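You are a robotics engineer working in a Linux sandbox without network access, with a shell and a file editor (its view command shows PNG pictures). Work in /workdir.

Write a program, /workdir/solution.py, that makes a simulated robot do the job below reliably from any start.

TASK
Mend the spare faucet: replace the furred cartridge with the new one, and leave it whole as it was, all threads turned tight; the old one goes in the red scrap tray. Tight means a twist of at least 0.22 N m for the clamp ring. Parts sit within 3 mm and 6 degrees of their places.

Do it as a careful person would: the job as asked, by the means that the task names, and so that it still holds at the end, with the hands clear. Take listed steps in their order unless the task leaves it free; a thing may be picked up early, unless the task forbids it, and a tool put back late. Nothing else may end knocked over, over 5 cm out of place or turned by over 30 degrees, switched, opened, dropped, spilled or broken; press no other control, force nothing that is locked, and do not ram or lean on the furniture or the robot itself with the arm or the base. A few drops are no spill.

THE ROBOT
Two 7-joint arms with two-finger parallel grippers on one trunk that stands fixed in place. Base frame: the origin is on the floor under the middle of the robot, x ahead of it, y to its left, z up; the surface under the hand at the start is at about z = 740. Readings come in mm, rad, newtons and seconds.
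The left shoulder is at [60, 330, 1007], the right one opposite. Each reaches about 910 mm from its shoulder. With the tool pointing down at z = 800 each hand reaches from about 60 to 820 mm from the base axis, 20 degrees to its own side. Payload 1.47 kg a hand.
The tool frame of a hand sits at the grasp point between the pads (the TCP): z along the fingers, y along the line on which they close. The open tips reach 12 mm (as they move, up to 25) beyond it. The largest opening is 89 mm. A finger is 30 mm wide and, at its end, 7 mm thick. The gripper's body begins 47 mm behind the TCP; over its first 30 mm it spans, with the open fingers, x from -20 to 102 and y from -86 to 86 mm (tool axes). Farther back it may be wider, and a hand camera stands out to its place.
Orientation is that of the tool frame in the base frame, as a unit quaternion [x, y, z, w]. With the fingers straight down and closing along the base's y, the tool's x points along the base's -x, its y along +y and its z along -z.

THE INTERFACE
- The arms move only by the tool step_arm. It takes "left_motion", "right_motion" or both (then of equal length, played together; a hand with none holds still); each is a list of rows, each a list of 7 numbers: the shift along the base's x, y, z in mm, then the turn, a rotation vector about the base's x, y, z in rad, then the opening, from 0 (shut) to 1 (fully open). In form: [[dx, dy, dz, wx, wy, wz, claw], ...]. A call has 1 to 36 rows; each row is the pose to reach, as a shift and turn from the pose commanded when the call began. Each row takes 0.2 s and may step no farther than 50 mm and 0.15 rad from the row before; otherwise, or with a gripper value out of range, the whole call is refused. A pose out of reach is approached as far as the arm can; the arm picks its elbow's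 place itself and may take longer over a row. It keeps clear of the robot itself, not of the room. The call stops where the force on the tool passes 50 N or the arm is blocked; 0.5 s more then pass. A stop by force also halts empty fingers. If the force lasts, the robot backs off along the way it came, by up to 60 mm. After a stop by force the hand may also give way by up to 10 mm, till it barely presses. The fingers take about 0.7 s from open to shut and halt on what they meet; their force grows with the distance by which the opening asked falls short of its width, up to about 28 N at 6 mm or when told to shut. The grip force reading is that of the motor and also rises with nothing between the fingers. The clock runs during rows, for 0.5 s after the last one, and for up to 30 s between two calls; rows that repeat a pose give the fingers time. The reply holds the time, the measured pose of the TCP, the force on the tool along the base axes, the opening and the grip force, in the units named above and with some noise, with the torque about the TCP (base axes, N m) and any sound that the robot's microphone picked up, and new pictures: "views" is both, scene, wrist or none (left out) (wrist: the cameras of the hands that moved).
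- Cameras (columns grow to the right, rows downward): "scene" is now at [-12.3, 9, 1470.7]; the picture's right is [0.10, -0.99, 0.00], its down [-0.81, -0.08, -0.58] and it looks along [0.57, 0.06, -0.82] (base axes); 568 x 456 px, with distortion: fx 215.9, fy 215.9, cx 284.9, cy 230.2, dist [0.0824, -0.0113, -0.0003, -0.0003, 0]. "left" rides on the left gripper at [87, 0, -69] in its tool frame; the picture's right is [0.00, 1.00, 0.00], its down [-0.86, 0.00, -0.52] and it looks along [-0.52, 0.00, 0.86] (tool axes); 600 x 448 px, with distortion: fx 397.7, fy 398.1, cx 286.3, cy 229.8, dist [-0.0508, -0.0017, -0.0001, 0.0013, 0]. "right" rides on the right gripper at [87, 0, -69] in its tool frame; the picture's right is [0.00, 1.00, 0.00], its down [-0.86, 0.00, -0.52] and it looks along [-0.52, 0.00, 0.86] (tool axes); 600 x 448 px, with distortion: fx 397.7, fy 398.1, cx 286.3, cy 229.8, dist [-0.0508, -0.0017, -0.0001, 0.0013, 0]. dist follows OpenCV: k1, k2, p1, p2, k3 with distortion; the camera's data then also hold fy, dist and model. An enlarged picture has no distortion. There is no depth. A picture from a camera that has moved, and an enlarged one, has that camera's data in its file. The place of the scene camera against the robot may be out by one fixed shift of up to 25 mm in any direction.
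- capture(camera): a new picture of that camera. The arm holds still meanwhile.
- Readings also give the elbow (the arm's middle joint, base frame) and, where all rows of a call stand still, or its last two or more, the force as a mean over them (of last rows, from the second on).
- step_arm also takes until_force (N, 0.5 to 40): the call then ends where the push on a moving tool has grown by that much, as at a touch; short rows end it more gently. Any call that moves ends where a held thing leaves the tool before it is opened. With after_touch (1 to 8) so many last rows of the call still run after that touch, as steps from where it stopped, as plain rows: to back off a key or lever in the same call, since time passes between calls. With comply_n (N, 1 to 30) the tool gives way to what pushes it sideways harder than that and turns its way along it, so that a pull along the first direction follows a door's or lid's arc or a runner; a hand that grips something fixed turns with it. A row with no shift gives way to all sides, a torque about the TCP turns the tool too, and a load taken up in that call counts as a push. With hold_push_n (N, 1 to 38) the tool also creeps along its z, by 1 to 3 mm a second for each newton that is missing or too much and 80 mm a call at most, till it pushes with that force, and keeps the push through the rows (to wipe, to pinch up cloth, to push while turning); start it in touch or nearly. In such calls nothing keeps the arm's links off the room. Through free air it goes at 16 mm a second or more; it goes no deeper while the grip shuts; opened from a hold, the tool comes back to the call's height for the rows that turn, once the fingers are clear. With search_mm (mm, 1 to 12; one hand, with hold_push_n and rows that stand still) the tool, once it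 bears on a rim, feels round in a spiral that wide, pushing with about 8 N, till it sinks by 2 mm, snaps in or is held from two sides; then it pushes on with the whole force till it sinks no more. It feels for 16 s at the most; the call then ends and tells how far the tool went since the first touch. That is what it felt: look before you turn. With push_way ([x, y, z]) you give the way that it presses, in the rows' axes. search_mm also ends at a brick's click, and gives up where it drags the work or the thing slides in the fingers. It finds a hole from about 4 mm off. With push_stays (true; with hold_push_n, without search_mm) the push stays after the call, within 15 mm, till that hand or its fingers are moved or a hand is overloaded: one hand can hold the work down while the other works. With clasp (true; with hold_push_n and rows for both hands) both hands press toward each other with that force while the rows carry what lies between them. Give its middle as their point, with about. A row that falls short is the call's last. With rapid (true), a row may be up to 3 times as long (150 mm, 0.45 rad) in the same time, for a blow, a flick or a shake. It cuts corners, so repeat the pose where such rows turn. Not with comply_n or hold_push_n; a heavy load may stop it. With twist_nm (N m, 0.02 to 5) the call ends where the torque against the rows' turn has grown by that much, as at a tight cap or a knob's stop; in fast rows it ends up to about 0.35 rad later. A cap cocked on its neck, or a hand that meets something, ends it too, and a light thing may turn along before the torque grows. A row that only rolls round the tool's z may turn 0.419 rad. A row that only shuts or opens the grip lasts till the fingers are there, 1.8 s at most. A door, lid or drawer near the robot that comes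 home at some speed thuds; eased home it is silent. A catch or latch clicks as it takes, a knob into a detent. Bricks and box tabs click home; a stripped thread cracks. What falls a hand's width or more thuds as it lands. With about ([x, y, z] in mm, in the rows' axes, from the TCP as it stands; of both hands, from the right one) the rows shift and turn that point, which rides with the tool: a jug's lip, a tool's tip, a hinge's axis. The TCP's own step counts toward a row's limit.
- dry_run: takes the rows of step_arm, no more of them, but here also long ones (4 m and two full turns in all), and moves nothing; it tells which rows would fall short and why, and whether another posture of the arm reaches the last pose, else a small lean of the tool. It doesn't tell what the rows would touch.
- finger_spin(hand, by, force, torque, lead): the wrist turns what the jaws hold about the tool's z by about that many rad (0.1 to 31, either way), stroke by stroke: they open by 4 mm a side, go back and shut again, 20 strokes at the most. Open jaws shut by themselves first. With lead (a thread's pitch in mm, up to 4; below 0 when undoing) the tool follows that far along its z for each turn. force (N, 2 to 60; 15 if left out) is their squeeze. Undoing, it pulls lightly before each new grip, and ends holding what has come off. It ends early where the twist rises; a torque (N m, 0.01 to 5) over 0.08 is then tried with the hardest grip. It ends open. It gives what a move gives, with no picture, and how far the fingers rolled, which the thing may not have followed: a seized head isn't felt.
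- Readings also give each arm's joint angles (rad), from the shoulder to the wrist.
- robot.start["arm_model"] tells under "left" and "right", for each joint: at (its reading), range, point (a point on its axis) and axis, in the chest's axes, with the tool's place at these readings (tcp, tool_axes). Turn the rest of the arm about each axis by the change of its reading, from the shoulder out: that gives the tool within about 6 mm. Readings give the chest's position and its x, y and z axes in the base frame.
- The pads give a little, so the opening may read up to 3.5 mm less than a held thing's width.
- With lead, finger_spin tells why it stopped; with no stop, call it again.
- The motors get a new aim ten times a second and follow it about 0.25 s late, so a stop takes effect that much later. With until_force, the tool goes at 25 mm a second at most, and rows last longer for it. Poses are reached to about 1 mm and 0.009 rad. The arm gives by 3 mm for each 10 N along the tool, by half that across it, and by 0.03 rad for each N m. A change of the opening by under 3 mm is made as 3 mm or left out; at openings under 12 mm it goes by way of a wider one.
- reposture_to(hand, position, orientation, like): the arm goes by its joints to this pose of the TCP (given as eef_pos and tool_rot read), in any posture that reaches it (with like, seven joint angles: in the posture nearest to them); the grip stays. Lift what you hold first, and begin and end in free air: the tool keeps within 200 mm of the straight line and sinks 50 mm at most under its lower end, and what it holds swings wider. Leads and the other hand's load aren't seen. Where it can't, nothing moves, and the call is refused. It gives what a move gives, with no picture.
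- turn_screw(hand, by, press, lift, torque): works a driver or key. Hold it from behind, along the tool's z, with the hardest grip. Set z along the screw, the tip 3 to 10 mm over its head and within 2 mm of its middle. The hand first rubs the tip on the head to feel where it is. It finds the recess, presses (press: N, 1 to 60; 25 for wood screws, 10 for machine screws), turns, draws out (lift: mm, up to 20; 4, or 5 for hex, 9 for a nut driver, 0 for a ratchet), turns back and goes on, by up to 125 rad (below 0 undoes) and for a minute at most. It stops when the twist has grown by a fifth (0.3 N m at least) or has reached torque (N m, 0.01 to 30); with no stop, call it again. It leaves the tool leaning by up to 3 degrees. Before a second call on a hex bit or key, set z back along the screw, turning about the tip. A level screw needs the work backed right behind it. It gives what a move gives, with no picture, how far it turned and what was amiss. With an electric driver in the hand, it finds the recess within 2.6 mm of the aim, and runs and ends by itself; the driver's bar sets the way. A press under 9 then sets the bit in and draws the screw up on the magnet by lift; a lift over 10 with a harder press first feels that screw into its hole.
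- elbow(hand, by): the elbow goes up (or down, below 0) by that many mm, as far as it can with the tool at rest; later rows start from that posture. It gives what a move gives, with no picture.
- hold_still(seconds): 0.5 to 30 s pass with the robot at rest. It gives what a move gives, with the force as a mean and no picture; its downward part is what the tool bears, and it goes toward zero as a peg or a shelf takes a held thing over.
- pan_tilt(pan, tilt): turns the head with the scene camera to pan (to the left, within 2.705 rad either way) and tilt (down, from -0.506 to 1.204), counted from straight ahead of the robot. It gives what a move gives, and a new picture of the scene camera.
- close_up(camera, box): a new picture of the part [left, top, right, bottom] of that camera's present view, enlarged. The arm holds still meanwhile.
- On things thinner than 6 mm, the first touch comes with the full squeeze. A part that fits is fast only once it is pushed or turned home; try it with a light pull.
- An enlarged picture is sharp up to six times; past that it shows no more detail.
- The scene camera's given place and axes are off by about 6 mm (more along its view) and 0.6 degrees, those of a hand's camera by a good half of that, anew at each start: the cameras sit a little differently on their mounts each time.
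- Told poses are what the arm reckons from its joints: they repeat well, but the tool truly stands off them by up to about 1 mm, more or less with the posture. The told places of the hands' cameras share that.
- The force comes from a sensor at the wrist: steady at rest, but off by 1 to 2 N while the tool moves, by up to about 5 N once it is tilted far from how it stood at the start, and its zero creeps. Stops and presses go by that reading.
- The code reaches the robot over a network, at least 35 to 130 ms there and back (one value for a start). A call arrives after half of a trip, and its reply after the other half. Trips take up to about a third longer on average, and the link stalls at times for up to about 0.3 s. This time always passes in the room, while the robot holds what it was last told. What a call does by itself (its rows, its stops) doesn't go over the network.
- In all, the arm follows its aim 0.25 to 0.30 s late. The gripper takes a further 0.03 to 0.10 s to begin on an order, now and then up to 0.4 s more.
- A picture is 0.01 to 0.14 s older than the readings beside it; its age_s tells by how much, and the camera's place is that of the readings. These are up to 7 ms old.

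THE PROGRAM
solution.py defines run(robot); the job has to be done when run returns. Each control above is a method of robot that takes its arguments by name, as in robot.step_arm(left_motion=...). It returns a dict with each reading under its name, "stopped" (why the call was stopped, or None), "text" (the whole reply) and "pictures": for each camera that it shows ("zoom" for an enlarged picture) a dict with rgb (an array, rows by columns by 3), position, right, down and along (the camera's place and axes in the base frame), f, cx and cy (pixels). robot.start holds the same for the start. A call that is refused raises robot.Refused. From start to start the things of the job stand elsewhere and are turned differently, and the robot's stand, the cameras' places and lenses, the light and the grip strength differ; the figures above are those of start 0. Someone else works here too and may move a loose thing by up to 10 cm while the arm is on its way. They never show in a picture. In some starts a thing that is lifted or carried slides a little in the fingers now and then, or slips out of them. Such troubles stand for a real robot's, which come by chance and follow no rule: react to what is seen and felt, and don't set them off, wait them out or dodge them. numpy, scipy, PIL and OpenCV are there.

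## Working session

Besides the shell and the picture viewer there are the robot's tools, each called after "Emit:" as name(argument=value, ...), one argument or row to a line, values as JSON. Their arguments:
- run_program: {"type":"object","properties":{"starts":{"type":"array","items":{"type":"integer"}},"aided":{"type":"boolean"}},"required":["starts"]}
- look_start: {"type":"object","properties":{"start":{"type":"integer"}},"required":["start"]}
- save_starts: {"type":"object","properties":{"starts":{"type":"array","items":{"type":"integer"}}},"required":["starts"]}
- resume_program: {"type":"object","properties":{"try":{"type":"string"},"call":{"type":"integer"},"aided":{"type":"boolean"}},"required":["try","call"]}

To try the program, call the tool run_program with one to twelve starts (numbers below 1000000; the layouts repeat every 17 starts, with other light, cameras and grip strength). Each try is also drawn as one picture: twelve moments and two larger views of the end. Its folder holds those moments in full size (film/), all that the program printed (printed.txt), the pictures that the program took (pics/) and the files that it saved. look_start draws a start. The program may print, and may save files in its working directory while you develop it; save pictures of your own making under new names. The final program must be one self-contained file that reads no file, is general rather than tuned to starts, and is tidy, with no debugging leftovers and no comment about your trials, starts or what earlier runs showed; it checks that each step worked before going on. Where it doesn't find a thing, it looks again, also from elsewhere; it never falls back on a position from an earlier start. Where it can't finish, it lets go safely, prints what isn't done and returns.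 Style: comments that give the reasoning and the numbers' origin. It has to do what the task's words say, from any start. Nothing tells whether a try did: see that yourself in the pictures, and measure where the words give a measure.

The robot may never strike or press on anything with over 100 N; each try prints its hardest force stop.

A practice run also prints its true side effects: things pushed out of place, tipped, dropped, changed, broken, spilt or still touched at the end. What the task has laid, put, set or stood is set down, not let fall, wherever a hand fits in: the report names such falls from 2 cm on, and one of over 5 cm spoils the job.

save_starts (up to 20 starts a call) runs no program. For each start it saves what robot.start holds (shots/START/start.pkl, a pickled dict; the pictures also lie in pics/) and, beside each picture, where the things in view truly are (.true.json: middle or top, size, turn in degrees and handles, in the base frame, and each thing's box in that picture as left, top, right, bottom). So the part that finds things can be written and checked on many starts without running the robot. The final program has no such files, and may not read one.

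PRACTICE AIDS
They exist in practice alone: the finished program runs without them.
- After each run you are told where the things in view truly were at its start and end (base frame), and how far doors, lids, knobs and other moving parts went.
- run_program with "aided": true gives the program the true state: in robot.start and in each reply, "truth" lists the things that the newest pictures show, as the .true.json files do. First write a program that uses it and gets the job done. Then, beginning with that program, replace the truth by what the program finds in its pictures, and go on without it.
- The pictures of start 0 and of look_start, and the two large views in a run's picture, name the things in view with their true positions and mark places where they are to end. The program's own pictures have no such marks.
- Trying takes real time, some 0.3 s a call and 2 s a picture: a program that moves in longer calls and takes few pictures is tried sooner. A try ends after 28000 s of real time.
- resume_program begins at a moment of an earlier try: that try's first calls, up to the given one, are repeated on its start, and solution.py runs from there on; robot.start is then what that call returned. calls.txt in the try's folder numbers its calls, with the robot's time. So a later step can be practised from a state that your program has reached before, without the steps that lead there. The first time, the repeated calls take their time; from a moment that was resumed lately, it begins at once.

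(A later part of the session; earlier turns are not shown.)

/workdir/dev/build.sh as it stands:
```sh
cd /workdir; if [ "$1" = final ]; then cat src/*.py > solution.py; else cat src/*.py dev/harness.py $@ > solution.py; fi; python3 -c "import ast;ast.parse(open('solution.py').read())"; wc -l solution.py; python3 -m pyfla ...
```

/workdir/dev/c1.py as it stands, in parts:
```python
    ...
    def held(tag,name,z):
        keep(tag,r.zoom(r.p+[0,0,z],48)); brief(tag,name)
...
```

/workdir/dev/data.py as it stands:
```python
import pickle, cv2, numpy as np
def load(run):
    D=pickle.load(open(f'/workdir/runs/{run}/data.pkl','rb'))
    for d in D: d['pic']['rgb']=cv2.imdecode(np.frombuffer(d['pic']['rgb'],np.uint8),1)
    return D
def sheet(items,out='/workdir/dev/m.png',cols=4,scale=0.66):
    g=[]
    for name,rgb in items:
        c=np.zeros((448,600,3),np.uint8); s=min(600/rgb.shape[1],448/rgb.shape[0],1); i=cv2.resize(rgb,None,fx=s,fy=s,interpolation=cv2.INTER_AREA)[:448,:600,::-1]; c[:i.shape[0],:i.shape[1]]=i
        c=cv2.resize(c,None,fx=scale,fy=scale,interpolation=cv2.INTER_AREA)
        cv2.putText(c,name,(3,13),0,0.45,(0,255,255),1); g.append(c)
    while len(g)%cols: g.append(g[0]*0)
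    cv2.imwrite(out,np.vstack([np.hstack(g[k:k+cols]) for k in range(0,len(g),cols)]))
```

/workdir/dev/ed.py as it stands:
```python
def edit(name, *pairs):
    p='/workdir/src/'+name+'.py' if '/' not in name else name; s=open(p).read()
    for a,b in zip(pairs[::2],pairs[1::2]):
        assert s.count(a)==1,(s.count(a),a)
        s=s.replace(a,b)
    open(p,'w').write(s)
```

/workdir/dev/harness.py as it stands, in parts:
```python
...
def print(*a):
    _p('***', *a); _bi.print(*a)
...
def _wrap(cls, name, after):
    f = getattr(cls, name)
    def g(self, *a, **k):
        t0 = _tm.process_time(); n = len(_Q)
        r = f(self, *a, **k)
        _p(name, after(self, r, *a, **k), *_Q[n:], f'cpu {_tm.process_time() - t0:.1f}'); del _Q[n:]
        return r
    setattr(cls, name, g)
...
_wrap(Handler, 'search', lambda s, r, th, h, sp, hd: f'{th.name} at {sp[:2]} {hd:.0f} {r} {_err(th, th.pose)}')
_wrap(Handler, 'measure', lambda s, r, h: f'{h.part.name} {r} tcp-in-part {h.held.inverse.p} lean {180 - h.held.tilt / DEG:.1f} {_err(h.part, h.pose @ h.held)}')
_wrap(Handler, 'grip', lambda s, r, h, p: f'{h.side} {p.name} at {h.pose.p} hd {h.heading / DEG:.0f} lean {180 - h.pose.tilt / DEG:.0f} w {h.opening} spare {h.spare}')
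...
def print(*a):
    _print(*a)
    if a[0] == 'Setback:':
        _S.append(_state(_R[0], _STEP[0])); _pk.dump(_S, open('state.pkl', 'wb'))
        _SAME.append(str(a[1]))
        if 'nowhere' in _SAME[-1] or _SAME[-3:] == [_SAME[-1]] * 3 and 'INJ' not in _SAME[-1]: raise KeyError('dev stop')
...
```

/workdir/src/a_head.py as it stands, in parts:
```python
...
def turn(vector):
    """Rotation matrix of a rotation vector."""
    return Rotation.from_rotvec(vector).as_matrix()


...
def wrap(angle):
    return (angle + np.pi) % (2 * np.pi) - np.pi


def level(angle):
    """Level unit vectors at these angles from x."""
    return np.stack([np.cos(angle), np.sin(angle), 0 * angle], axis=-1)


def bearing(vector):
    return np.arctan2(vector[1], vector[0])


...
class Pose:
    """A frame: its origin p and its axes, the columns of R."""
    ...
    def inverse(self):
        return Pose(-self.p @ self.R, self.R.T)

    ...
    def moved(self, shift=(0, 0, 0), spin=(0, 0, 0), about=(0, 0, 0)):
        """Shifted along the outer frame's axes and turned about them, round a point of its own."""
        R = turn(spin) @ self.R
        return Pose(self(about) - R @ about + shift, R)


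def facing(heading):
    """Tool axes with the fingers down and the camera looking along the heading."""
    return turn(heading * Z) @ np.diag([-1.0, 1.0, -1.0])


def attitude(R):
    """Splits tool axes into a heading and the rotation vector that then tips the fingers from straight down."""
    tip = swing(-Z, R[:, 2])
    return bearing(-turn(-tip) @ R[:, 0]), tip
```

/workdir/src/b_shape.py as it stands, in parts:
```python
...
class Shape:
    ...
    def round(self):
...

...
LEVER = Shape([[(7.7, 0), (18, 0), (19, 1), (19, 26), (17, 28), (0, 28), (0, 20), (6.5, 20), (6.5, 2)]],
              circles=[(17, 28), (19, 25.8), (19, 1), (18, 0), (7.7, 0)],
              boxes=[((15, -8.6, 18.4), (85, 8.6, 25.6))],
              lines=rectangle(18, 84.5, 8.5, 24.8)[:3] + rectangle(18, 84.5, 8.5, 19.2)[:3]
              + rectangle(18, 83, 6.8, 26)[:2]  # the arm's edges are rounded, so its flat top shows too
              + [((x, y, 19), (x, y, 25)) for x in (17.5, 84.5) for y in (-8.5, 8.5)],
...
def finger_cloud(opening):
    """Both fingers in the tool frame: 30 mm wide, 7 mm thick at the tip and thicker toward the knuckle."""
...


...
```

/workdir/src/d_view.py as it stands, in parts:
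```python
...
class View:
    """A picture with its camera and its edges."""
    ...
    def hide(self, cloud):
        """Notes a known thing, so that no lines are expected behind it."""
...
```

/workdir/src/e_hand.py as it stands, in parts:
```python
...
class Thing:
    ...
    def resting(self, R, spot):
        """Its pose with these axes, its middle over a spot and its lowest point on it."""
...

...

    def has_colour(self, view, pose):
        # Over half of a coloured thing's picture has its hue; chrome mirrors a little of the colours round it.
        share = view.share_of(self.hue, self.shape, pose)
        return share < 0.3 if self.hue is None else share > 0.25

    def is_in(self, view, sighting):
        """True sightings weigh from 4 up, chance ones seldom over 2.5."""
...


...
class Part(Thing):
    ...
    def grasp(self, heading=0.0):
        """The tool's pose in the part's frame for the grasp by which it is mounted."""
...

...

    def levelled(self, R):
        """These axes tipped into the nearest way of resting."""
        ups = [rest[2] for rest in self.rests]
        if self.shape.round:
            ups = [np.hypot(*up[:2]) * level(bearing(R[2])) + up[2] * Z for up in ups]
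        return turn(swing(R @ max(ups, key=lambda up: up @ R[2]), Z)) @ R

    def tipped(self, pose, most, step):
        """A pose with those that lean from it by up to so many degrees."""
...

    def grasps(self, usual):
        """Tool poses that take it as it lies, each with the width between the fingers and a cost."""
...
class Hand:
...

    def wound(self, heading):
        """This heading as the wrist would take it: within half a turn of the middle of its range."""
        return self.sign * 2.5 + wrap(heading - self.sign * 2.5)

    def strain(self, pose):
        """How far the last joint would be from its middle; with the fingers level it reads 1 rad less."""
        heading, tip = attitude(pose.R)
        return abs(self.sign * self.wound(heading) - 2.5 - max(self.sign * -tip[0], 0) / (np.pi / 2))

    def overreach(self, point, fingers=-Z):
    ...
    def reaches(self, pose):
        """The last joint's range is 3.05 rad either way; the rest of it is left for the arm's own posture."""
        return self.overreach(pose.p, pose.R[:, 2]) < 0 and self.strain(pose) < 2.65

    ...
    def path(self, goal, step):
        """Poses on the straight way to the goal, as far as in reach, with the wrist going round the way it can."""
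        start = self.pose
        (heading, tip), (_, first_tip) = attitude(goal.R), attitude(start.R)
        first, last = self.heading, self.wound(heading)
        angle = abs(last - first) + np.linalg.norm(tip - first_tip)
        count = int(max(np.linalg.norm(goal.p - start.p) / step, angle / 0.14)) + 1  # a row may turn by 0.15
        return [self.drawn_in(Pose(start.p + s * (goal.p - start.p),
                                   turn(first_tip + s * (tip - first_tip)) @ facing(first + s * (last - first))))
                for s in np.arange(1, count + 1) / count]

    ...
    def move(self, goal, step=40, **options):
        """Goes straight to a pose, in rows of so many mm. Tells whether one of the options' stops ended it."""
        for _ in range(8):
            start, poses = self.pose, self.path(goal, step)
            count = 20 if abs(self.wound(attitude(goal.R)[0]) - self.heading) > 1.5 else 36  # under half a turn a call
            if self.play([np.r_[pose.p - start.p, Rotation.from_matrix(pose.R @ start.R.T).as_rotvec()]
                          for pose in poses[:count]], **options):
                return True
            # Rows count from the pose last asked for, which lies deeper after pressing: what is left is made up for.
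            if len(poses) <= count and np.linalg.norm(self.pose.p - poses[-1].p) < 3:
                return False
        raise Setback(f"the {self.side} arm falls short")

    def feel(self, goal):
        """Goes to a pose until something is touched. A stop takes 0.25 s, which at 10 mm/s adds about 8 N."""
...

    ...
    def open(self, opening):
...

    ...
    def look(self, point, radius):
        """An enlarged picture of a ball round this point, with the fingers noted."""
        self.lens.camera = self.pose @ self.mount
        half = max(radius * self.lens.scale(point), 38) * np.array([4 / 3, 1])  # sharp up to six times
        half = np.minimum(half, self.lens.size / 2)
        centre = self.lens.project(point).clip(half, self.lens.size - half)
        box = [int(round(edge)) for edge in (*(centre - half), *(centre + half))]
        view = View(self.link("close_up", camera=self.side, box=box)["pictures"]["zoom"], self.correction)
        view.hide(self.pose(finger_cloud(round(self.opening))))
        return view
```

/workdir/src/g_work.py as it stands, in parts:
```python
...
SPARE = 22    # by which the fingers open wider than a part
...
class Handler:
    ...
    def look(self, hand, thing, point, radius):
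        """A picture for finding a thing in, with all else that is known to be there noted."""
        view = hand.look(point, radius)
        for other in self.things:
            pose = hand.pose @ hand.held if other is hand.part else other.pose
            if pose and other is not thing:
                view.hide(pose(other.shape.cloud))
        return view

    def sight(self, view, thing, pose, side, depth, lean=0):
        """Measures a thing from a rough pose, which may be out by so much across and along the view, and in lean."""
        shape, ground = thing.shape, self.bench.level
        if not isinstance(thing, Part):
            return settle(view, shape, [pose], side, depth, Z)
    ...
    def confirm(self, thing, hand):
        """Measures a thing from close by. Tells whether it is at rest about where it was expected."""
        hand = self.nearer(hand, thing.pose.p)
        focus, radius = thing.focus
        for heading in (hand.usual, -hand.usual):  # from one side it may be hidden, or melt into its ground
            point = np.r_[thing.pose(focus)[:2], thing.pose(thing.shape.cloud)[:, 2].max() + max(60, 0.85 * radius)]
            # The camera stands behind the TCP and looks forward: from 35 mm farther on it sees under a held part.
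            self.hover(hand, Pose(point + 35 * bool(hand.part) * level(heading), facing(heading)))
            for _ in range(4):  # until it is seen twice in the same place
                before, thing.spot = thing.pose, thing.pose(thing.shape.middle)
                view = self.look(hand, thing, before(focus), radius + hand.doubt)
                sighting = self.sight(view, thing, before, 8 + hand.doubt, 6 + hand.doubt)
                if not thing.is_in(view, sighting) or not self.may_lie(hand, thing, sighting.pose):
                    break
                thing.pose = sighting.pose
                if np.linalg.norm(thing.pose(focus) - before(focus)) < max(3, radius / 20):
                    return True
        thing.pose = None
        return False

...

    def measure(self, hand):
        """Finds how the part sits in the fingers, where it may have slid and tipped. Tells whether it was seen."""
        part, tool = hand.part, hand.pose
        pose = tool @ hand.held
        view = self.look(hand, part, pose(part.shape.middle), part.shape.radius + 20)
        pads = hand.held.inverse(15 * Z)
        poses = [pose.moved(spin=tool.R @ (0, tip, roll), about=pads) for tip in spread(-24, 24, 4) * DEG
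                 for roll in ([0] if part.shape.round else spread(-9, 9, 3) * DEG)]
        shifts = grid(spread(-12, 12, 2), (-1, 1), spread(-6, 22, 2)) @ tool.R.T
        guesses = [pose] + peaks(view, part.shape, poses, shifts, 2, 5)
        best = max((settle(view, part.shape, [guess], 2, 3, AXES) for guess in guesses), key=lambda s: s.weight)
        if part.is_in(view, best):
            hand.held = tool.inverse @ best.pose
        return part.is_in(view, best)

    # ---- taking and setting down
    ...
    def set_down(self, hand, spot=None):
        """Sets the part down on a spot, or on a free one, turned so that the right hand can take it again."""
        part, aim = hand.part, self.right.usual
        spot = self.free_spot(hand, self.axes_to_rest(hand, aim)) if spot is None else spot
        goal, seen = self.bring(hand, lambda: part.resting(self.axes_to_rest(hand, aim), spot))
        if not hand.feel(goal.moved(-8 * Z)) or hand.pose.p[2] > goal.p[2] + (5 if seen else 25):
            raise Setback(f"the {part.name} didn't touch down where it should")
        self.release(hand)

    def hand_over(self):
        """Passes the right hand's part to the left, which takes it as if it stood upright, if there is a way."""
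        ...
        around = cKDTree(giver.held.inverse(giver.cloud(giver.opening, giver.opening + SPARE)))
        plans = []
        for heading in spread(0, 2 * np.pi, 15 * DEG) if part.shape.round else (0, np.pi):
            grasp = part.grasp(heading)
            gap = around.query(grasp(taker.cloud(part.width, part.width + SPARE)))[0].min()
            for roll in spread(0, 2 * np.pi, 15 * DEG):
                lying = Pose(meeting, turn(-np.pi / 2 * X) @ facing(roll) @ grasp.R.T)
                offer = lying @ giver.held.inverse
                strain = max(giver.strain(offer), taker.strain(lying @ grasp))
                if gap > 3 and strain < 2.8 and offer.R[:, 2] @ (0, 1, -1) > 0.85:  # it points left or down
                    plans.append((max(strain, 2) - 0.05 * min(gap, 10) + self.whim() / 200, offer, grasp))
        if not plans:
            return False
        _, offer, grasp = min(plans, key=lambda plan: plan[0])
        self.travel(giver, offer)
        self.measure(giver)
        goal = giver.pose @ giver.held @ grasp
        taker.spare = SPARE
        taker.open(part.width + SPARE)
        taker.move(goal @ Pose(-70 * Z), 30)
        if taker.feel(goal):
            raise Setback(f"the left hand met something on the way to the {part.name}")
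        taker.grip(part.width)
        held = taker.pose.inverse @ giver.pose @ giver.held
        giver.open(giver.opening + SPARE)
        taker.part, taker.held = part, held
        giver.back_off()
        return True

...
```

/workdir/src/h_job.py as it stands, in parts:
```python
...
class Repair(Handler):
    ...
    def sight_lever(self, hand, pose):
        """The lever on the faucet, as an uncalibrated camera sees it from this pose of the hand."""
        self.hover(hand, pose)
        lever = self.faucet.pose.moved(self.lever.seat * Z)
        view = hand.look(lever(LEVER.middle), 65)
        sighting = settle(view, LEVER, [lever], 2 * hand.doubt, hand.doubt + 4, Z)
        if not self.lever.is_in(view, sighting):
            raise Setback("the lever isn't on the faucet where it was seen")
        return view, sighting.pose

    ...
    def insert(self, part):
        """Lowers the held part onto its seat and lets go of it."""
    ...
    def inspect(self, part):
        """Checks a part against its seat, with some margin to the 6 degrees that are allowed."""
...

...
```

```bash
cd /workdir; cat runs/035_start13/log.txt | cut -c1-220; echo; grep -n '\*\*\*\|search\|False' runs/035_start9/log.txt | cut -c1-220
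```

```text
[20] search faucet at [654. -72.] 0 True err [-1.9  3.   1.7] tilt 0.0/0 yaw 0.3 0.63/1132 cpu 6.7
[29] confirm faucet True [673.5 -79.4 741.7] err [-2.7  2.7  1.7] tilt 0.0/0 yaw 0.3 q [ 0.7  0.8 -0.5] 0.72/978 cpu 1.0
[40] touch_table 739.85 at [ 490.1 -149.9  764. ] F [0.6, 0.1, 0.5] cpu 0.1
[58] calibrate_right [2.5 2.3 4.2] 0.80/445 0.85/431 0.75/323 0.80/394 cpu 1.2
[64] confirm faucet True [676.4 -82.9 739.4] err [ 0.2 -0.9 -0.6] tilt 0.0/0 yaw 0.4 q [ 0.6  0.8 -0.4] 0.74/876 0.71/877 cpu 1.4
[76] calibrate_left [-1.5 -0.4 -3.4] 0.70/409 cpu 0.3
[91] search scrap tray at [699.3 266.5] 0 True err [ 1.8  3.2 -5.4] yaw 0.1 0.92/326 cpu 2.3
[96] confirm scrap tray True [683.8 266.7 736.1] err [ 1.8  2.7 -3.9] yaw 0.4 q [ 0.4  0.7 -0.4] 0.85/326 cpu 0.2
[106] confirm faucet True [676.1 -83.  739.7] err [-0.1 -1.  -0.3] tilt 0.0/0 yaw 0.4 q [ 0.6  0.8 -0.5] 0.74/856 cpu 0.8
[109] search new cartridge at [ 590.1 -305.3] 0 True err [-0.2 -0.4 -0.8] tilt 0.0/0 0.68/291 cpu 6.5
[117] confirm new cartridge True [ 566.5 -294.6  743.3] err [-0.5 -0.6 -0.7] tilt 0.0/0 q [ 0.6  0.3 -0.6] 0.73/297 cpu 0.2
[121] confirm faucet True [676.2 -82.9 739.4] err [-0.  -0.9 -0.6] tilt 0.0/0 yaw 0.4 q [ 0.6  0.8 -0.4] 0.73/849 cpu 0.7
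[122] confirm lever True [675.9 -83.1 863.5] err [-0.5 -1.1 -0.5] tilt 0.0/0 yaw 0.0 q [ 0.6  0.7 -0.5] 0.81/416 cpu 0.3
[128] grip right lever at [676.1 -82.4 890.4] hd -89 lean 0 w 37.7 spare 22 cpu 0.1
[130]     step_arm ['heard: pop']
[140] measure lever True tcp-in-part [-0.5  0.5 26.6] lean 0.6 err [-0.4 -0.6 -0.1] tilt 0.3/0 yaw 1.1 0.69/253 0.69/253 cpu 1.6
[149] set_down right at [581.1 102.1 796.6] cpu 1.7
[156] confirm faucet True [676.1 -83.2 739.4] err [-0.  -1.2 -0.6] tilt 0.0/0 yaw 0.4 q [ 0.6  0.8 -0.4] 0.64/729 cpu 0.6
[157] confirm dome cover True [676.1 -82.9 828.2] err [-0.9 -0.9 -0.3] tilt 0.0/0 q [ 0.6  0.8 -0.4] 0.79/185 cpu 0.2
[166] grip right dome cover at [676.4 -82.5 853.1] hd -90 lean 0 w 54.4 spare 22 cpu 0.2
[167]     step_arm ['heard: pop']
[178] measure dome cover True tcp-in-part [-0.3  0.2 25.4] lean 0.5 err [-0.4 -1.1  0.3] tilt 0.3/0 0.69/239 0.69/239 cpu 0.4
[186] set_down right at [ 509.9 -149.8  795.1] cpu 0.5
[192] confirm faucet True [676.  -82.9 738.7] err [-0.2 -0.9 -1.3] tilt 0.0/0 yaw 0.3 q [ 0.6  0.8 -0.4] 0.67/828 cpu 0.5
[194] confirm clamp ring True [676.2 -82.3 830.7] err [-0.8 -0.3  0.7] tilt 0.0/0 q [ 0.6  0.8 -0.4] 0.63/154 cpu 0.2
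[201] grip right clamp ring at [676.4 -82.6 855.9] hd -90 lean 0 w 47.4 spare 22 cpu 0.1
[252] unscrew [676.4 -82.2 869.1] cpu 0.1
[264] measure clamp ring True tcp-in-part [-0.2 -0.  26.2] lean 0.2 err [-1.  -0.8 -0.1] tilt 0.5/0 0.68/237 0.68/237 cpu 0.4
[271] set_down right at [520.2 -29.9 796.8] cpu 0.5
[278] confirm faucet True [676.1 -83.  739.5] err [-0.  -1.  -0.5] tilt 0.0/0 yaw 0.4 q [ 0.6  0.8 -0.4] 0.73/894 cpu 0.5
[280] confirm furred cartridge True [675.9 -82.7 806. ] err [-1.1 -0.8 -0. ] tilt 0.0/0 q [ 0.6  0.8 -0.3] 0.67/244 cpu 0.2
[285] grip right furred cartridge at [675.9 -82.7 869.1] hd -90 lean 0 w 24.8 spare 22 cpu 0.2
[296] measure furred cartridge True tcp-in-part [-0.4  0.3 64.1] lean 0.4 err [-0.1 -1.3 -0.1] tilt 0.5/0 0.64/212 0.64/212 cpu 0.4
[303] set_down right at [510.4  60.3 833.1] cpu 0.5
[316] confirm scrap tray True [682.5 263.7 738.6] err [ 0.5 -0.3 -1.4] yaw 0.2 q [ 0.4  0.7 -0.4] 0.98/326 cpu 0.3
[321] confirm furred cartridge True [511.1  61.3 739.9] err [ 0.1  0.3 -0.1] tilt 0.0/0 q [ 0.8  0.3 -0.3] 0.67/297 cpu 0.2
[322] confirm furred cartridge True [511.3  61.3 739.9] err [ 0.3  0.3 -0.1] tilt 0.0/0 q [ 0.8  0.3 -0.3] 0.67/306 cpu 0.2
[328] grip left furred cartridge at [512.6  60.9 803.5] hd 90 lean 0 w 24.8 spare 22 cpu 0.3
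[334] measure furred cartridge True tcp-in-part [ 0.5 -0.1 64.5] lean 0.5 err [ 0.7  0.2 -0.7] tilt 0.4/0 0.76/212 0.76/212 cpu 0.4
[344] set_down left at [682.9 263.4 837.4] cpu 0.5
[348] confirm scrap tray True [683.7 266.9 736.2] err [ 1.7  2.9 -3.8] yaw 0.2 q [ 0.4  0.6 -0.3] 0.78/326 cpu 0.2
[350] confirm furred cartridge True [683.9 263.4 743.6] err [ 0.9  0.4 -0.4] tilt 0.0/0 q [ 0.4  0.6 -0.3] 0.62/299 cpu 0.2
[360] confirm new cartridge True [ 566.6 -294.4  743.1] err [-0.4 -0.4 -0.9] tilt 0.0/0 q [ 0.2  0.2 -0.2] 0.72/295 cpu 0.3
[366] grip right new cartridge at [ 566.8 -294.6  806.2] hd -90 lean 0 w 24.8 spare 22 cpu 0.3
[375] confirm faucet True [675.8 -82.8 739.1] err [-0.4 -0.8 -0.9] tilt 0.0/0 yaw 0.3 q [ 0.4  0.7 -0.1] 0.88/616 cpu 0.4
[376] measure new cartridge True tcp-in-part [ 0.5  0.1 64.1] lean 0.4 err [-0.4 -1.1 -0.6] tilt 0.5/1 0.69/212 0.69/212 cpu 0.4
[386] insert new cartridge off seat [0.6 0.1 0.2] cpu 0.9
[391] confirm new cartridge True [676.2 -82.6 806.4] err [-0.8 -0.7  0.4] tilt 0.0/0 q [ 0.4  0.7 -0. ] 0.71/244 cpu 0.2
[391] inspect new cartridge off [-0.2  0.4  1.3] tilt 0.0 yaw 0.0 cpu 0.2
[396] confirm clamp ring True [520.1 -30.3 739.9] err [-0.9 -1.3 -0.1] tilt 0.0/0 q [ 0.6  0.5 -0. ] 0.74/245 cpu 0.2
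[405] grip right clamp ring at [520.4 -30.3 765.3] hd -90 lean 0 w 47.4 spare 22 cpu 0.2
[415] confirm faucet True [675.7 -82.6 739.4] err [-0.5 -0.6 -0.6] tilt 0.0/0 yaw 0.3 q [ 0.4  0.7 -0. ] 0.77/888 cpu 0.5
[416] measure clamp ring True tcp-in-part [-0.4  0.2 25.3] lean 0.2 err [-1.2 -0.  -0.4] tilt 0.2/0 0.59/240 0.59/240 cpu 0.4
[427] insert clamp ring off seat [-0.1  0.2  5. ] cpu 1.0
[486] tighten wrist -0.693 cpu 0.1
[491] confirm clamp ring True [676.2 -82.2 830.7] err [-0.8 -0.2  0.7] tilt 0.0/0 q [0.4 0.7 0. ] 0.62/153 cpu 0.2
[491] inspect clamp ring off [-0.4  0.5  1.3] tilt 0.0 yaw -0.0 cpu 0.2
[496] confirm dome cover True [ 510.4 -150.   739.9] err [-0.6 -1.   0.4] tilt 0.0/0 q [0.3 0.2 0. ] 0.74/242 cpu 0.3
[505] grip right dome cover at [ 511.3 -150.1  764.7] hd -90 lean 0 w 54.4 spare 22 cpu 0.2
[513] confirm faucet True [675.7 -83.1 739.1] err [-0.6 -1.1 -0.9] tilt 0.0/0 yaw 0.3 q [0.3 0.7 0. ] 0.67/774 cpu 0.5
[515] measure dome cover True tcp-in-part [ 0.5  0.1 24.2] lean 0.2 err [-0.3 -0.8 -0.1] tilt 0.3/0 0.63/238 0.63/238 cpu 0.4
[526] insert dome cover off seat [-0.4  0.1  2. ] cpu 1.0
[534]     step_arm ['heard: snap']
[539] press dome cover [677.7 -84.2 941.4] cpu 0.0
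[542] confirm dome cover True [676.  -82.9 827.8] err [-1.  -0.9 -0.7] tilt 0.0/0 q [0.4 0.7 0. ] 0.82/177 cpu 0.2
[542] inspect dome cover off [-0.1  0.3  0.7] tilt 0.0 yaw 0.0 cpu 0.2
[548] confirm lever True [579.7 102.8 739.2] err [-0.6 -1.2 -0.8] tilt 0.0/0 yaw 0.6 q [0.6 0.8 0.1] 0.81/428 cpu 0.5
[555] grip right lever at [579.8 103.5 765.9] hd -90 lean 0 w 37.7 spare 22 cpu 0.1
[564] confirm faucet True [675.7 -83.1 739.3] err [-0.5 -1.1 -0.7] tilt 0.0/0 yaw 0.3 q [0.3 0.7 0. ] 0.70/763 cpu 0.5
[565] measure lever True tcp-in-part [-1.  -0.2 27.3] lean 0.3 err [ 0.1 -0.5 -0.8] tilt 0.3/0 yaw 0.8 0.67/251 0.67/251 cpu 1.6
[574] insert lever off seat [0.  0.8 0.7] cpu 2.2
[582]     step_arm ['heard: snap']
[586] press lever [674.9 -83.6 976.4] cpu 0.0
[590] confirm lever True [675.7 -83.2 863.2] err [-1.  -1.2 -0.8] tilt 0.0/0 yaw 0.5 q [0.3 0.7 0. ] 0.82/427 cpu 0.4
[590] inspect lever off [ 0.2 -0.  -0.1] tilt 0.0 yaw -0.8 cpu 0.4
[598] confirm scrap tray True [682.4 263.9 738.4] err [ 0.4 -0.1 -1.6] yaw 0.2 q [ 0.4  0.7 -0.4] 0.97/326 cpu 0.3
[600] confirm furred cartridge True [683.8 263.5 743.4] err [ 0.8  0.5 -0.6] tilt 0.0/0 q [ 0.4  0.6 -0.4] 0.62/295 cpu 0.2
[605] END cpu 51.065930898

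1:[21] search faucet at [654. -64.] 0 True err [-1.7  5.5 -1.3] tilt 0.0/0 yaw -0.8 0.66/1103 cpu 7.4
7:[89] search scrap tray at [652.6 259.5] 0 True err [-0.   1.1 -4.9] yaw -0.1 0.73/326 cpu 2.4
10:[104] search new cartridge at [ 718.6 -347.5] 0 True err [0.2 1.2 0.6] tilt 0.0/0 0.63/298 cpu 6.6
```

View /workdir/runs/035_start13/film.png

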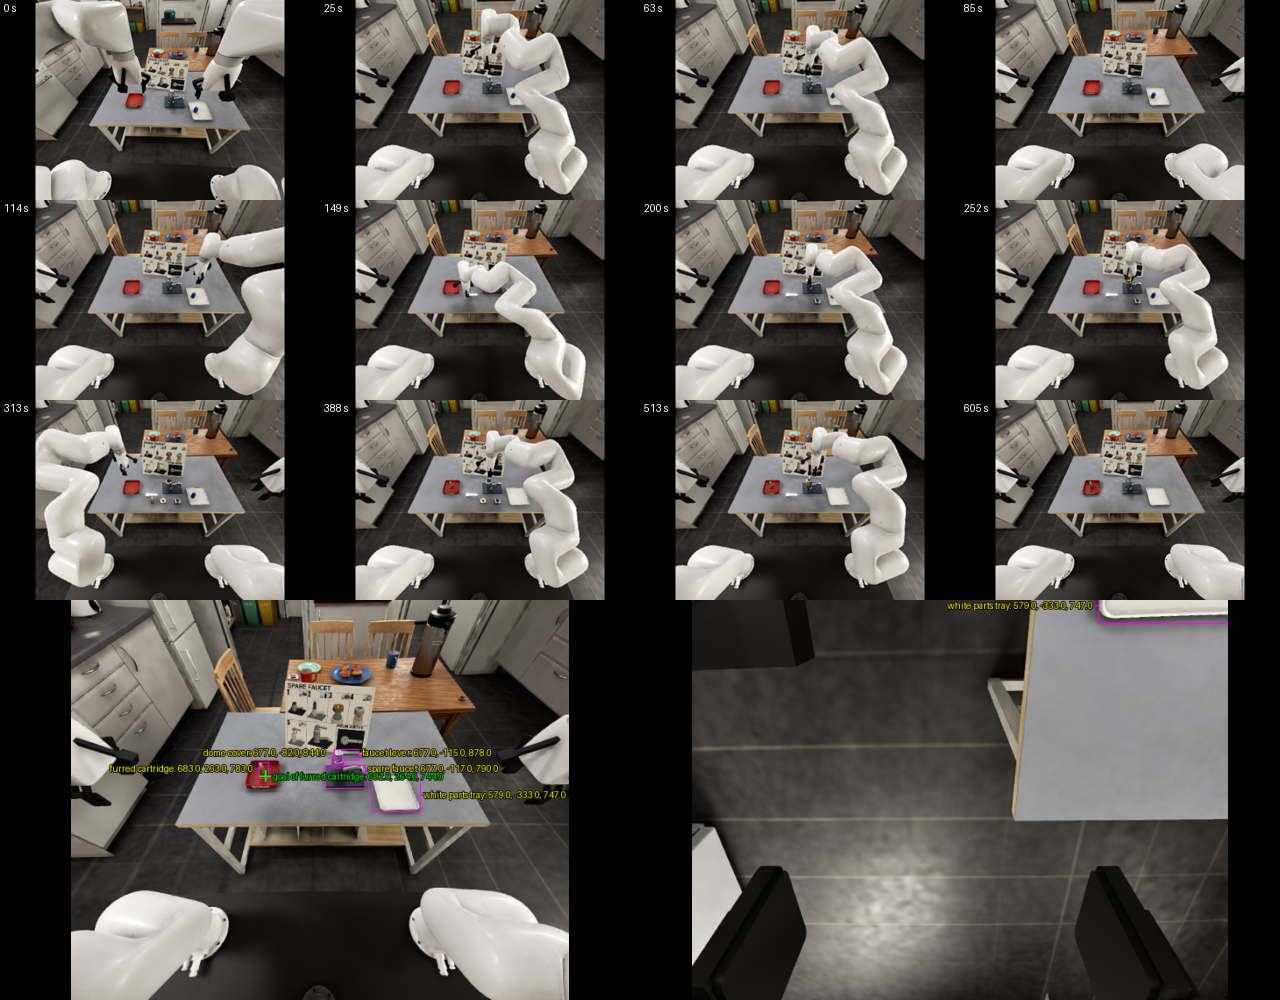

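```bash
cd /workdir; cp -r src /tmp/src_035; grep -h 'measure' runs/0{2[5-9],3}*/log.txt | grep -v 'tcp-in-part \[ *-\?[01]\.[0-9]* *-\?[01]\.[0-9]* *\(2[3-9]\|6[2-6]\)' | cut -c1-200 | tail -50; cat dev/t26.py | head -40; cat dev/lib0.py | head -40
```

```text
[241] measure clamp ring True tcp-in-part [-1.   2.3 27.4] lean 0.2 err [-0.7  1.6  1. ] tilt 0.8/1 0.65/237 0.65/237 cpu 0.2
[478] measure new cartridge True tcp-in-part [-16.6  -0.8  17.5] lean 89.6 err [ 0.2  0.9 -0.2] tilt 89.8/90 0.68/189 0.68/189 cpu 0.2
[528] measure new cartridge True tcp-in-part [-16.7  -1.9  17.6] lean 89.3 err [0.2 0.8 0.2] tilt 89.7/90 0.66/188 0.66/188 cpu 0.2
[536] measure new cartridge True tcp-in-part [-16.7  -2.3  17.7] lean 89.4 err [-0.6  0.6  0.7] tilt 89.8/90 0.66/187 0.66/187 cpu 0.2
[198] measure dome cover True tcp-in-part [ 0.2 -0.  -4.1] lean 179.6 err [-0.8  0.5  0.2] tilt 179.5/179 0.76/386 0.76/386 cpu 0.2
[978] measure lever False tcp-in-part [54.  14.4 21.6] lean 89.9 err [ 0.3  6.6 17.1] tilt 90.1/88 yaw 0.0 0.54/76!c0.00 0.54/76!c0.00 cpu 1.0
[1147] measure lever True tcp-in-part [47.  11.6 20.8] lean 89.0 err [ 2.5 11.5 -1.6] tilt 88.6/90 yaw 0.7 0.58/90 0.58/90 cpu 1.1
[1166] measure lever True tcp-in-part [47.8  9.  21. ] lean 89.2 err [ 1.5 12.1 -5.3] tilt 90.0/91 yaw 0.8 0.69/67 0.69/67 cpu 1.0
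[1184] measure lever False tcp-in-part [47.8  9.  21. ] lean 89.2 err [ 1.7 10.  -7.2] tilt 89.7/90 yaw 0.0 0.51/86!c0.00 0.51/86!c0.00 cpu 1.0
[1276] measure lever True tcp-in-part [-1.9  9.8 13.7] lean 90.1 err [ 1.2 -1.2  0.5] tilt 90.0/89 yaw -0.6 0.58/263 0.58/263 cpu 1.1
[1313] measure lever False tcp-in-part [54.  16.2 21.4] lean 89.9 err [ 1.  -0.3 -0.8] tilt 90.0/90 yaw -0.2 0.44/62!c0.00 0.44/62!c0.00 cpu 1.0
[1315] measure lever False tcp-in-part [54.  16.2 21.4] lean 89.9 err [ 0.4 -0.3 -1. ] tilt 90.0/90 yaw -0.2 0.42/55!c0.00 0.42/55!c0.00 cpu 1.0
[1363] measure lever True tcp-in-part [41.7 11.  21.5] lean 91.8 err [-3.5 32.7 11.6] tilt 91.8/90 yaw -2.0 0.57/98 0.57/98 cpu 1.1
[1366] measure lever False tcp-in-part [41.7 11.  21.5] lean 91.8 err [-0.3 34.9  2.1] tilt 89.9/88 yaw -1.0 0.43/121!c0.00 0.43/121!c0.00 cpu 1.0
exec(open('/workdir/dev/vt.py').read())
import sys,collections
class Rb: start=pickle.load(open('/workdir/shots/3/start.pkl','rb'))
j=Repair(Rb); g=np.random.default_rng(0)
j.faucet.pose=Pose((578,-15,740),turn(-81*DEG*Z)); j.tray.pose=Pose((573,315,740),turn(-83*DEG*Z))
park={j.lever:Pose((463,143,740),turn(-100*DEG*Z)),j.dome:Pose((551,150,740)),j.ring:Pose((441,-170,740))}
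class Done(Exception): pass
def tr(hand,pose): raise Done()
j.travel=tr
order=[j.old,j.ring,j.dome,j.lever]
for k,part in enumerate(order):
    j.faucet.build(order[:k])
    for p in park: p.pose=park[p] if p not in order[:k+1] else None
    j.old.pose=None; rel=j.relief(0,without=part)
    for ri,rest in enumerate(part.rests):
        n=ok=0; bad=[]
        while n<60:
            # near the faucet, a parked part or the tray
            c=[j.faucet.pose.p,j.faucet.pose.p,(500,100,740),j.tray.pose.p][n%4]+np.r_[g.normal(0,60,2),0]
            R=turn(g.uniform(0,7)*Z)@rest; P=part.resting(R,c); cl=P(part.shape.cloud[::5]); h=rel[cells_of(cl)]
            sup=np.median(h)
            if sup>753 or (h>sup+1).any() or (h<sup-1).mean()>0.3: continue
            n+=1; part.pose=P.moved((sup-740)*Z)
            try: j.grip(j.nearer(j.right,c),part)
            except Done: ok+=1
            except Setback: bad.append((n-1)%4)
        print(part.name,ri,f'{ok}/{n}',dict(collections.Counter(bad)))
import numpy as np, cv2
from scipy.spatial.transform import Rotation as Rot
np.set_printoptions(precision=2, suppress=True, linewidth=160)
_log=open('log.txt','w')
def print(*a):
    _log.write(' '.join(str(x) for x in a)+'\n'); _log.flush()
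DOWN = np.diag([-1.0, 1.0, -1.0])
def rz(a): return Rot.from_rotvec([0,0,a]).as_matrix()
def pose(heading, lean=0.0):
    return rz(heading) @ Rot.from_rotvec([0,-lean,0]).as_matrix() @ DOWN
class Rig:
    def __init__(s, robot):
        s.robot=robot; s.now=robot.start; s.truth={}; s.note(robot.start)
    def note(s, r):
        for t in r.get('truth',[]) or []: s.truth[t['name']]=t
        if 'left_eef_pos' in r: s.now=r
        return r
    def tell(s,*names):
        for n in names:
            t=s.truth.get(n)
            if t: print('   TRUTH',n,t['centre'],'yaw',t['yaw'],'tilt',t['tilt'],t['foot_top_z'])
class Hand:
    def __init__(s, rig, side):
        s.rig=rig; s.side=side; s.claw=1.0 if s.width>85 or rig.now[side+'_grip_force']<3 and False else (0.0 if rig.now[side+'_grip_force']>8 else min(1,s.width/89))
    @property
    def p(s): return np.array(s.rig.now[s.side+'_eef_pos'],float)
    @property
    def R(s): return Rot.from_quat(s.rig.now[s.side+'_tool_rot']).as_matrix()
    @property
    def width(s): return s.rig.now[s.side+'_gripper_width']
    @property
    def force(s): return np.array(s.rig.now[s.side+'_ft_force'])
    def show(s, tag=''):
        n=s.rig.now; R=s.R
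        extra=[l for l in n['text'].split('\n') if not l.startswith(('left_','right_','time','chest','head','truth','left joints allow','right joints allow','stopped'))]
        print(f"{tag:14s} t={n['time']:.1f} {s.side[0]} p={s.p} hd={np.degrees(np.arctan2(-R[0,1],R[1,1])):.1f} z={R[:2,2]*57.3} F={s.force} T={n[s.side+'_torque']} w={s.width} g={n[s.side+'_grip_force']} q7={n[s.side+'_joint angles'][6]} stop={(n['stopped'] or '')[:70]} {extra}")
    def rows(s, rows, **kw):
        r=s.rig.note(s.rig.robot.step_arm(**{s.side+'_motion':[[float(v) for v in row] for row in rows]}, **kw))
        s.claw=rows[-1][6]
        return r
```

```bash
cd /workdir; python3 - <<'E'
import sys; sys.path.insert(0,'dev')
from ed import edit
edit('e_hand',
'''    def wound(self, heading):
        """This heading as the wrist would take it: within half a turn of the middle of its range."""
        return self.sign * 2.5 + wrap(heading - self.sign * 2.5)

    def strain(self, pose):
        """How far the last joint would be from its middle; with the fingers level it reads 1 rad less."""
        heading, tip = attitude(pose.R)
        return abs(self.sign * self.wound(heading) - 2.5 - max(self.sign * -tip[0], 0) / (np.pi / 2))
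''',
'''    def easiest(self, R):
        """The heading with the last joint in the middle of its range; it is 1 rad more with the fingers level."""
        return self.sign * (2.5 + max(self.sign * -attitude(R)[1][0], 0) / (np.pi / 2))

    def wound(self, R):
        """The heading of these tool axes as the wrist would take it: within half a turn of the easiest."""
        return self.easiest(R) + wrap(attitude(R)[0] - self.easiest(R))

    def strain(self, R):
        return abs(self.wound(R) - self.easiest(R))
''',
'''self.strain(pose) < 2.65''','''self.strain(pose.R) < 2.65''',
'''        (heading, tip), (_, first_tip) = attitude(goal.R), attitude(start.R)
        first, last = self.heading, self.wound(heading)
''','''        first, first_tip, last, tip = self.heading, attitude(start.R)[1], self.wound(goal.R), attitude(goal.R)[1]
''',
'''abs(self.wound(attitude(goal.R)[0]) - self.heading)''','''abs(self.wound(goal.R) - self.heading)''',
'''    def has_colour(self, view, pose):
        # Over half''','''    def headings(self, hand):
        """Two to look along, as from one side it may be hidden or melt into its ground."""
        return [hand.usual, -hand.usual]

    def has_colour(self, view, pose):
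        # Over half''',
'''    def levelled(self, R):''','''    def headings(self, hand):
        if self.shape.round or abs(self.pose.R[2, 2]) > 0.75:
            return super().headings(hand)
        ways = [bearing(side * self.pose.R[:, 2]) for side in (-1, 1)]  # on its side, the lever shows best face on
        return [heading for heading in ways if hand.strain(facing(heading)) < 2.65]

    def levelled(self, R):''',
)
edit('g_work',
'''        for heading in (hand.usual, -hand.usual):  # from one side it may be hidden, or melt into its ground
''','''        for heading in thing.headings(hand):
''',
'''        view = hand.look(point, radius)
        for other in self.things:
            pose = hand.pose @ hand.held if other is hand.part else other.pose
            if pose and other is not thing:
                view.hide(pose(other.shape.cloud))
        return view
''','''        view = hand.look(point, radius)
        poses = {other: other.pose for other in self.things}
        for each in self.hands:
            view.hide(each.pose(finger_cloud(round(each.opening))))
            if each.part:
                poses[each.part] = each.pose @ each.held
        for other, pose in poses.items():
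            if pose and other is not thing:
                view.hide(pose(other.shape.cloud))
        return view
''',
'''    def measure(self, hand):
        """Finds how the part sits in the fingers, where it may have slid and tipped. Tells whether it was seen."""
        part, tool = hand.part, hand.pose
        pose = tool @ hand.held
        view = self.look(hand, part,''','''    def measure(self, hand, onlooker=None):
        """Finds how the part sits in the fingers, where it may have slid and tipped. Tells whether it was seen."""
        part, tool = hand.part, hand.pose
        pose = tool @ hand.held
        view = self.look(onlooker or hand, part,''',
'''        if part.is_in(view, best):
            hand.held = tool.inverse @ best.pose
        return part.is_in(view, best)
''','''        seen = part.is_in(view, best) and best.count > 150  # any part gives more, unless the fingers hide its bulk
        if seen:
            hand.held = tool.inverse @ best.pose
        return seen
''',
'''        if not hand.feel(goal.moved(-8 * Z)) or hand.pose.p[2] > goal.p[2] + (5 if seen else 25):''',
'''        if not hand.feel(goal.moved(-15 * Z)) or hand.pose.p[2] > goal.p[2] + (5 if seen else 25):''',
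'''max(giver.strain(offer), taker.strain(lying @ grasp))''','''max(giver.strain(offer.R), taker.strain(lying.R @ grasp.R))''',
'''        goal = giver.pose @ giver.held @ grasp
        taker.spare = SPARE
        taker.open(part.width + SPARE)
        taker.move(goal @ Pose(-70 * Z), 30)
        if taker.feel(goal):
''','''        taker.spare = SPARE
        taker.open(part.width + SPARE)
        taker.move(giver.pose @ giver.held @ grasp @ Pose(-70 * Z), 30)
        self.measure(giver, onlooker=taker)
        goal = giver.pose @ giver.held @ grasp
        taker.move(goal @ Pose(-60 * Z), 10)
        if taker.feel(goal):
''')
edit('e_hand',
'''        """An enlarged picture of a ball round this point, with the fingers noted."""''','''        """An enlarged picture of a ball round this point."""''',
'''        view = View(self.link("close_up", camera=self.side, box=box)["pictures"]["zoom"], self.correction)
        view.hide(self.pose(finger_cloud(round(self.opening))))
        return view
''','''        return View(self.link("close_up", camera=self.side, box=box)["pictures"]["zoom"], self.correction)
''')
edit('h_job','''        view = hand.look(lever(LEVER.middle), 65)''','''        view = self.look(hand, self.faucet, lever(LEVER.middle), 65)''')
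edit('dev/harness.py','''_wrap(Handler, 'measure', lambda s, r, h: f'{h.part.name} {r}''','''_wrap(Handler, 'measure', lambda s, r, h, onlooker=None: f'{h.part.name} {"ONLOOKER" if onlooker else ""} {r}''')
E
cat dev/vt.py
cat > dev/t34.py <<'E'
exec(open('/workdir/dev/vt.py').read())
import sys,collections
class Rb: start=pickle.load(open('/workdir/shots/3/start.pkl','rb'))
j=Repair(Rb); g=np.random.default_rng(0)
class Done(Exception): pass
n=[0]
def tr(hand,pose):
    n[0]+=1
    if n[0]==2:
        import inspect
        L=inspect.currentframe().f_back.f_locals
        raise Done(f"gap? plans {len(L['plans'])} cost {min(p[0] for p in L['plans']):.2f} giver z {pose.R[:,2].round(1)} strain {j.right.strain(pose.R):.1f} taker {j.left.strain((pose@j.right.held@L['grasp']).R):.1f}")
j.travel=tr; j.measure=lambda *a,**k:True
for part in [j.lever,j.new,j.ring,j.dome]:
    for ri,rest in enumerate(part.rests[1:]):
        part.pose=part.resting(turn(0.3*Z)@rest,np.array([500,0,740.]))
        gs=sorted(part.grasps(j.right.usual),key=lambda x:x[2])
        ok=0
        for k,(pose,w,c) in enumerate(gs):
            j.right.part,j.right.held=part,pose.inverse@part.pose
            j.link.now=dict(j.link.now,right_gripper_width=w); n[0]=0
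            try: r=j.hand_over()
            except Done as e: r=str(e); ok+=1
            if k<4: print(part.name,ri+1,f'cost {c:.0f} w {w:.0f} tcp',j.right.held.inverse.p.round(),r)
            if k>=11: break
        print('   ok',ok,'of',k+1)
E
time python3 dev/t34.py
```

```text
import sys; sys.path.insert(0,'/workdir/dev')
from data import *
import glob
for f in sorted(glob.glob('/workdir/src/*.py')): exec(compile(open(f).read(),f,'exec'))
np.set_printoptions(precision=2,suppress=True,linewidth=170)
def overlay(view,shape,pose,up=1,im=None):
    if im is None:
        im=cv2.resize(view.rgb,None,fx=up,fy=up,interpolation=cv2.INTER_CUBIC).copy()
        im=(255*(im/255.)**0.75).astype(np.uint8)
    pts,px,n=view.trace(shape,pose,2.0); k=view.shows(pose(pts)); pts,px,n=pts[k],px[k],n[k]
    if len(pts):
        off,w=view.match(px,n,max(0.5*view.scale(pose.p),1.5))
        for q,o,ww in zip(px,off,w):
            good=ww>0.4 and abs(o)<max(0.35*view.scale(pose.p),0.8)
            cv2.circle(im,tuple(np.round(((q+0.5)*up-0.5)*8).astype(int)),10,(0,255,0) if good else (255,0,0),-1,cv2.LINE_AA,3)
    return im
def tpose(t,k=0):
    a=t['yaw']*DEG; c=np.array(t['centre'],float)
    return Pose([*(c[:2]-k*level(a)[:2]),t['foot_top_z'][0]],turn(a*Z))
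def mkview(d,corr=Pose()):
    v=View(d['pic'],corr); v.hide(Pose(d['p'],d['R'])(finger_cloud(round(d['w'])))); return v
RUNS=['017_start1','017_start13','017_start15']+[f'018_start{k}' for k in (0,2,5,6,8,9,10,13)]+['020_start10']
def dv(d):
    v=View(d['pic'],Pose(*d['corr'])); v.depth=d['depth'].astype(np.float32); return v
class _Rb: start=pickle.load(open('/workdir/shots/3/start.pkl','rb'))
PARTS={p.name:p for p in Repair(_Rb).things if isinstance(p,Part)}
def faucet_of(d):
    f=Faucet('faucet',BODY); f.build([PARTS[n] for n in d['parts']]); f.pose=d['faucet'] and Pose(*d['faucet']); return f

_J=Repair(_Rb); _J.bench.level=740.3
def sight(*a,**k): return _J.sight(*a,**k)
lever 1 cost 100 w 17 tcp [56.  0.  2.] gap? plans 44 cost 1.50 giver z [0. 1. 0.] strain 1.2 taker 1.9
lever 1 cost 147 w 17 tcp [56.  0.  2.] gap? plans 44 cost 1.50 giver z [0. 1. 0.] strain 1.9 taker 1.9
lever 1 cost 169 w 17 tcp [64. -0. -2.] gap? plans 23 cost 1.50 giver z [ 0.1  1.  -0.3] strain 1.9 taker 1.0
lever 1 cost 169 w 17 tcp [48.  0. -2.] gap? plans 29 cost 1.50 giver z [ 0.   1.  -0.3] strain 1.4 taker 1.9
   ok 10 of 12
lever 2 cost 100 w 7 tcp [ 54. -14.  22.] False
lever 2 cost 147 w 7 tcp [ 54. -14.  22.] False
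lever 2 cost 169 w 7 tcp [ 62. -18.  22.] gap? plans 4 cost 1.93 giver z [ 0.3 -0.  -0.9] strain 0.6 taker 2.3
lever 2 cost 169 w 7 tcp [ 46. -16.  22.] False
   ok 3 of 12
lever 3 cost 100 w 7 tcp [54. 14. 22.] False
lever 3 cost 147 w 7 tcp [54. 14. 22.] False
lever 3 cost 169 w 7 tcp [62. 18. 22.] gap? plans 4 cost 2.17 giver z [ 0.4 -0.  -0.9] strain 2.5 taker 0.6
lever 3 cost 169 w 7 tcp [46. 16. 22.] False
   ok 3 of 12
new cartridge 1 cost 100 w 35 tcp [-13.   0.  17.] gap? plans 120 cost 1.89 giver z [ 0.5 -0.  -0.9] strain 2.2 taker 0.9
new cartridge 1 cost 147 w 35 tcp [-13.   0.  17.] gap? plans 25 cost 1.70 giver z [ 0.5 -0.  -0.9] strain 0.9 taker 0.7
new cartridge 1 cost 169 w 35 tcp [-16.   0.   9.] gap? plans 168 cost 1.50 giver z [ 0.7  0.3 -0.7] strain 1.9 taker 1.1
new cartridge 1 cost 169 w 35 tcp [-16.  -0.  25.] False
   ok 7 of 12
clamp ring 1 cost 100 w 47 tcp [-0.  0. -8.] gap? plans 140 cost 1.50 giver z [0. 1. 0.] strain 0.3 taker 1.9
clamp ring 1 cost 104 w 47 tcp [ 0.  0. -8.] gap? plans 120 cost 1.50 giver z [0. 1. 0.] strain 0.3 taker 1.9
clamp ring 1 cost 104 w 47 tcp [ 0.  0. -8.] gap? plans 140 cost 1.50 giver z [0. 1. 0.] strain 0.3 taker 1.9
clamp ring 1 cost 108 w 47 tcp [ 0.  0. -8.] gap? plans 120 cost 1.50 giver z [0. 1. 0.] strain 0.3 taker 1.9
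   ok 12 of 12
clamp ring 2 cost 100 w 47 tcp [-11.  -0.   8.] gap? plans 9 cost 2.05 giver z [ 0.5 -0.  -0.9] strain 2.2 taker 0.9
clamp ring 2 cost 147 w 47 tcp [-11.  -0.   8.] False
clamp ring 2 cost 169 w 47 tcp [-15.   0.   1.] gap? plans 13 cost 1.57 giver z [ 0.7  0.3 -0.7] strain 1.9 taker 2.0
clamp ring 2 cost 169 w 47 tcp [-15.   0.  15.] False
   ok 6 of 12
dome cover 1 cost 100 w 54 tcp [ 0.  0. -0.] gap? plans 140 cost 1.50 giver z [0. 1. 0.] strain 0.3 taker 1.9
dome cover 1 cost 104 w 54 tcp [-0. -0. -0.] gap? plans 120 cost 1.50 giver z [0. 1. 0.] strain 0.3 taker 1.9
dome cover 1 cost 104 w 54 tcp [-0. -0. -0.] gap? plans 140 cost 1.50 giver z [0. 1. 0.] strain 0.3 taker 1.9
dome cover 1 cost 108 w 54 tcp [ 0.  0. -0.] gap? plans 120 cost 1.50 giver z [0. 1. 0.] strain 0.3 taker 1.9
   ok 12 of 12
dome cover 2 cost 100 w 54 tcp [-10.   0.  10.] False
dome cover 2 cost 147 w 54 tcp [-10.  -0.  10.] False
dome cover 2 cost 169 w 54 tcp [-14.   0.   3.] gap? plans 13 cost 1.50 giver z [ 0.7  0.3 -0.7] strain 1.9 taker 1.1
dome cover 2 cost 169 w 54 tcp [-14.   0.  17.] False
   ok 3 of 12
real	0m30.889s
user	0m30.177s
sys	0m0.181s
```

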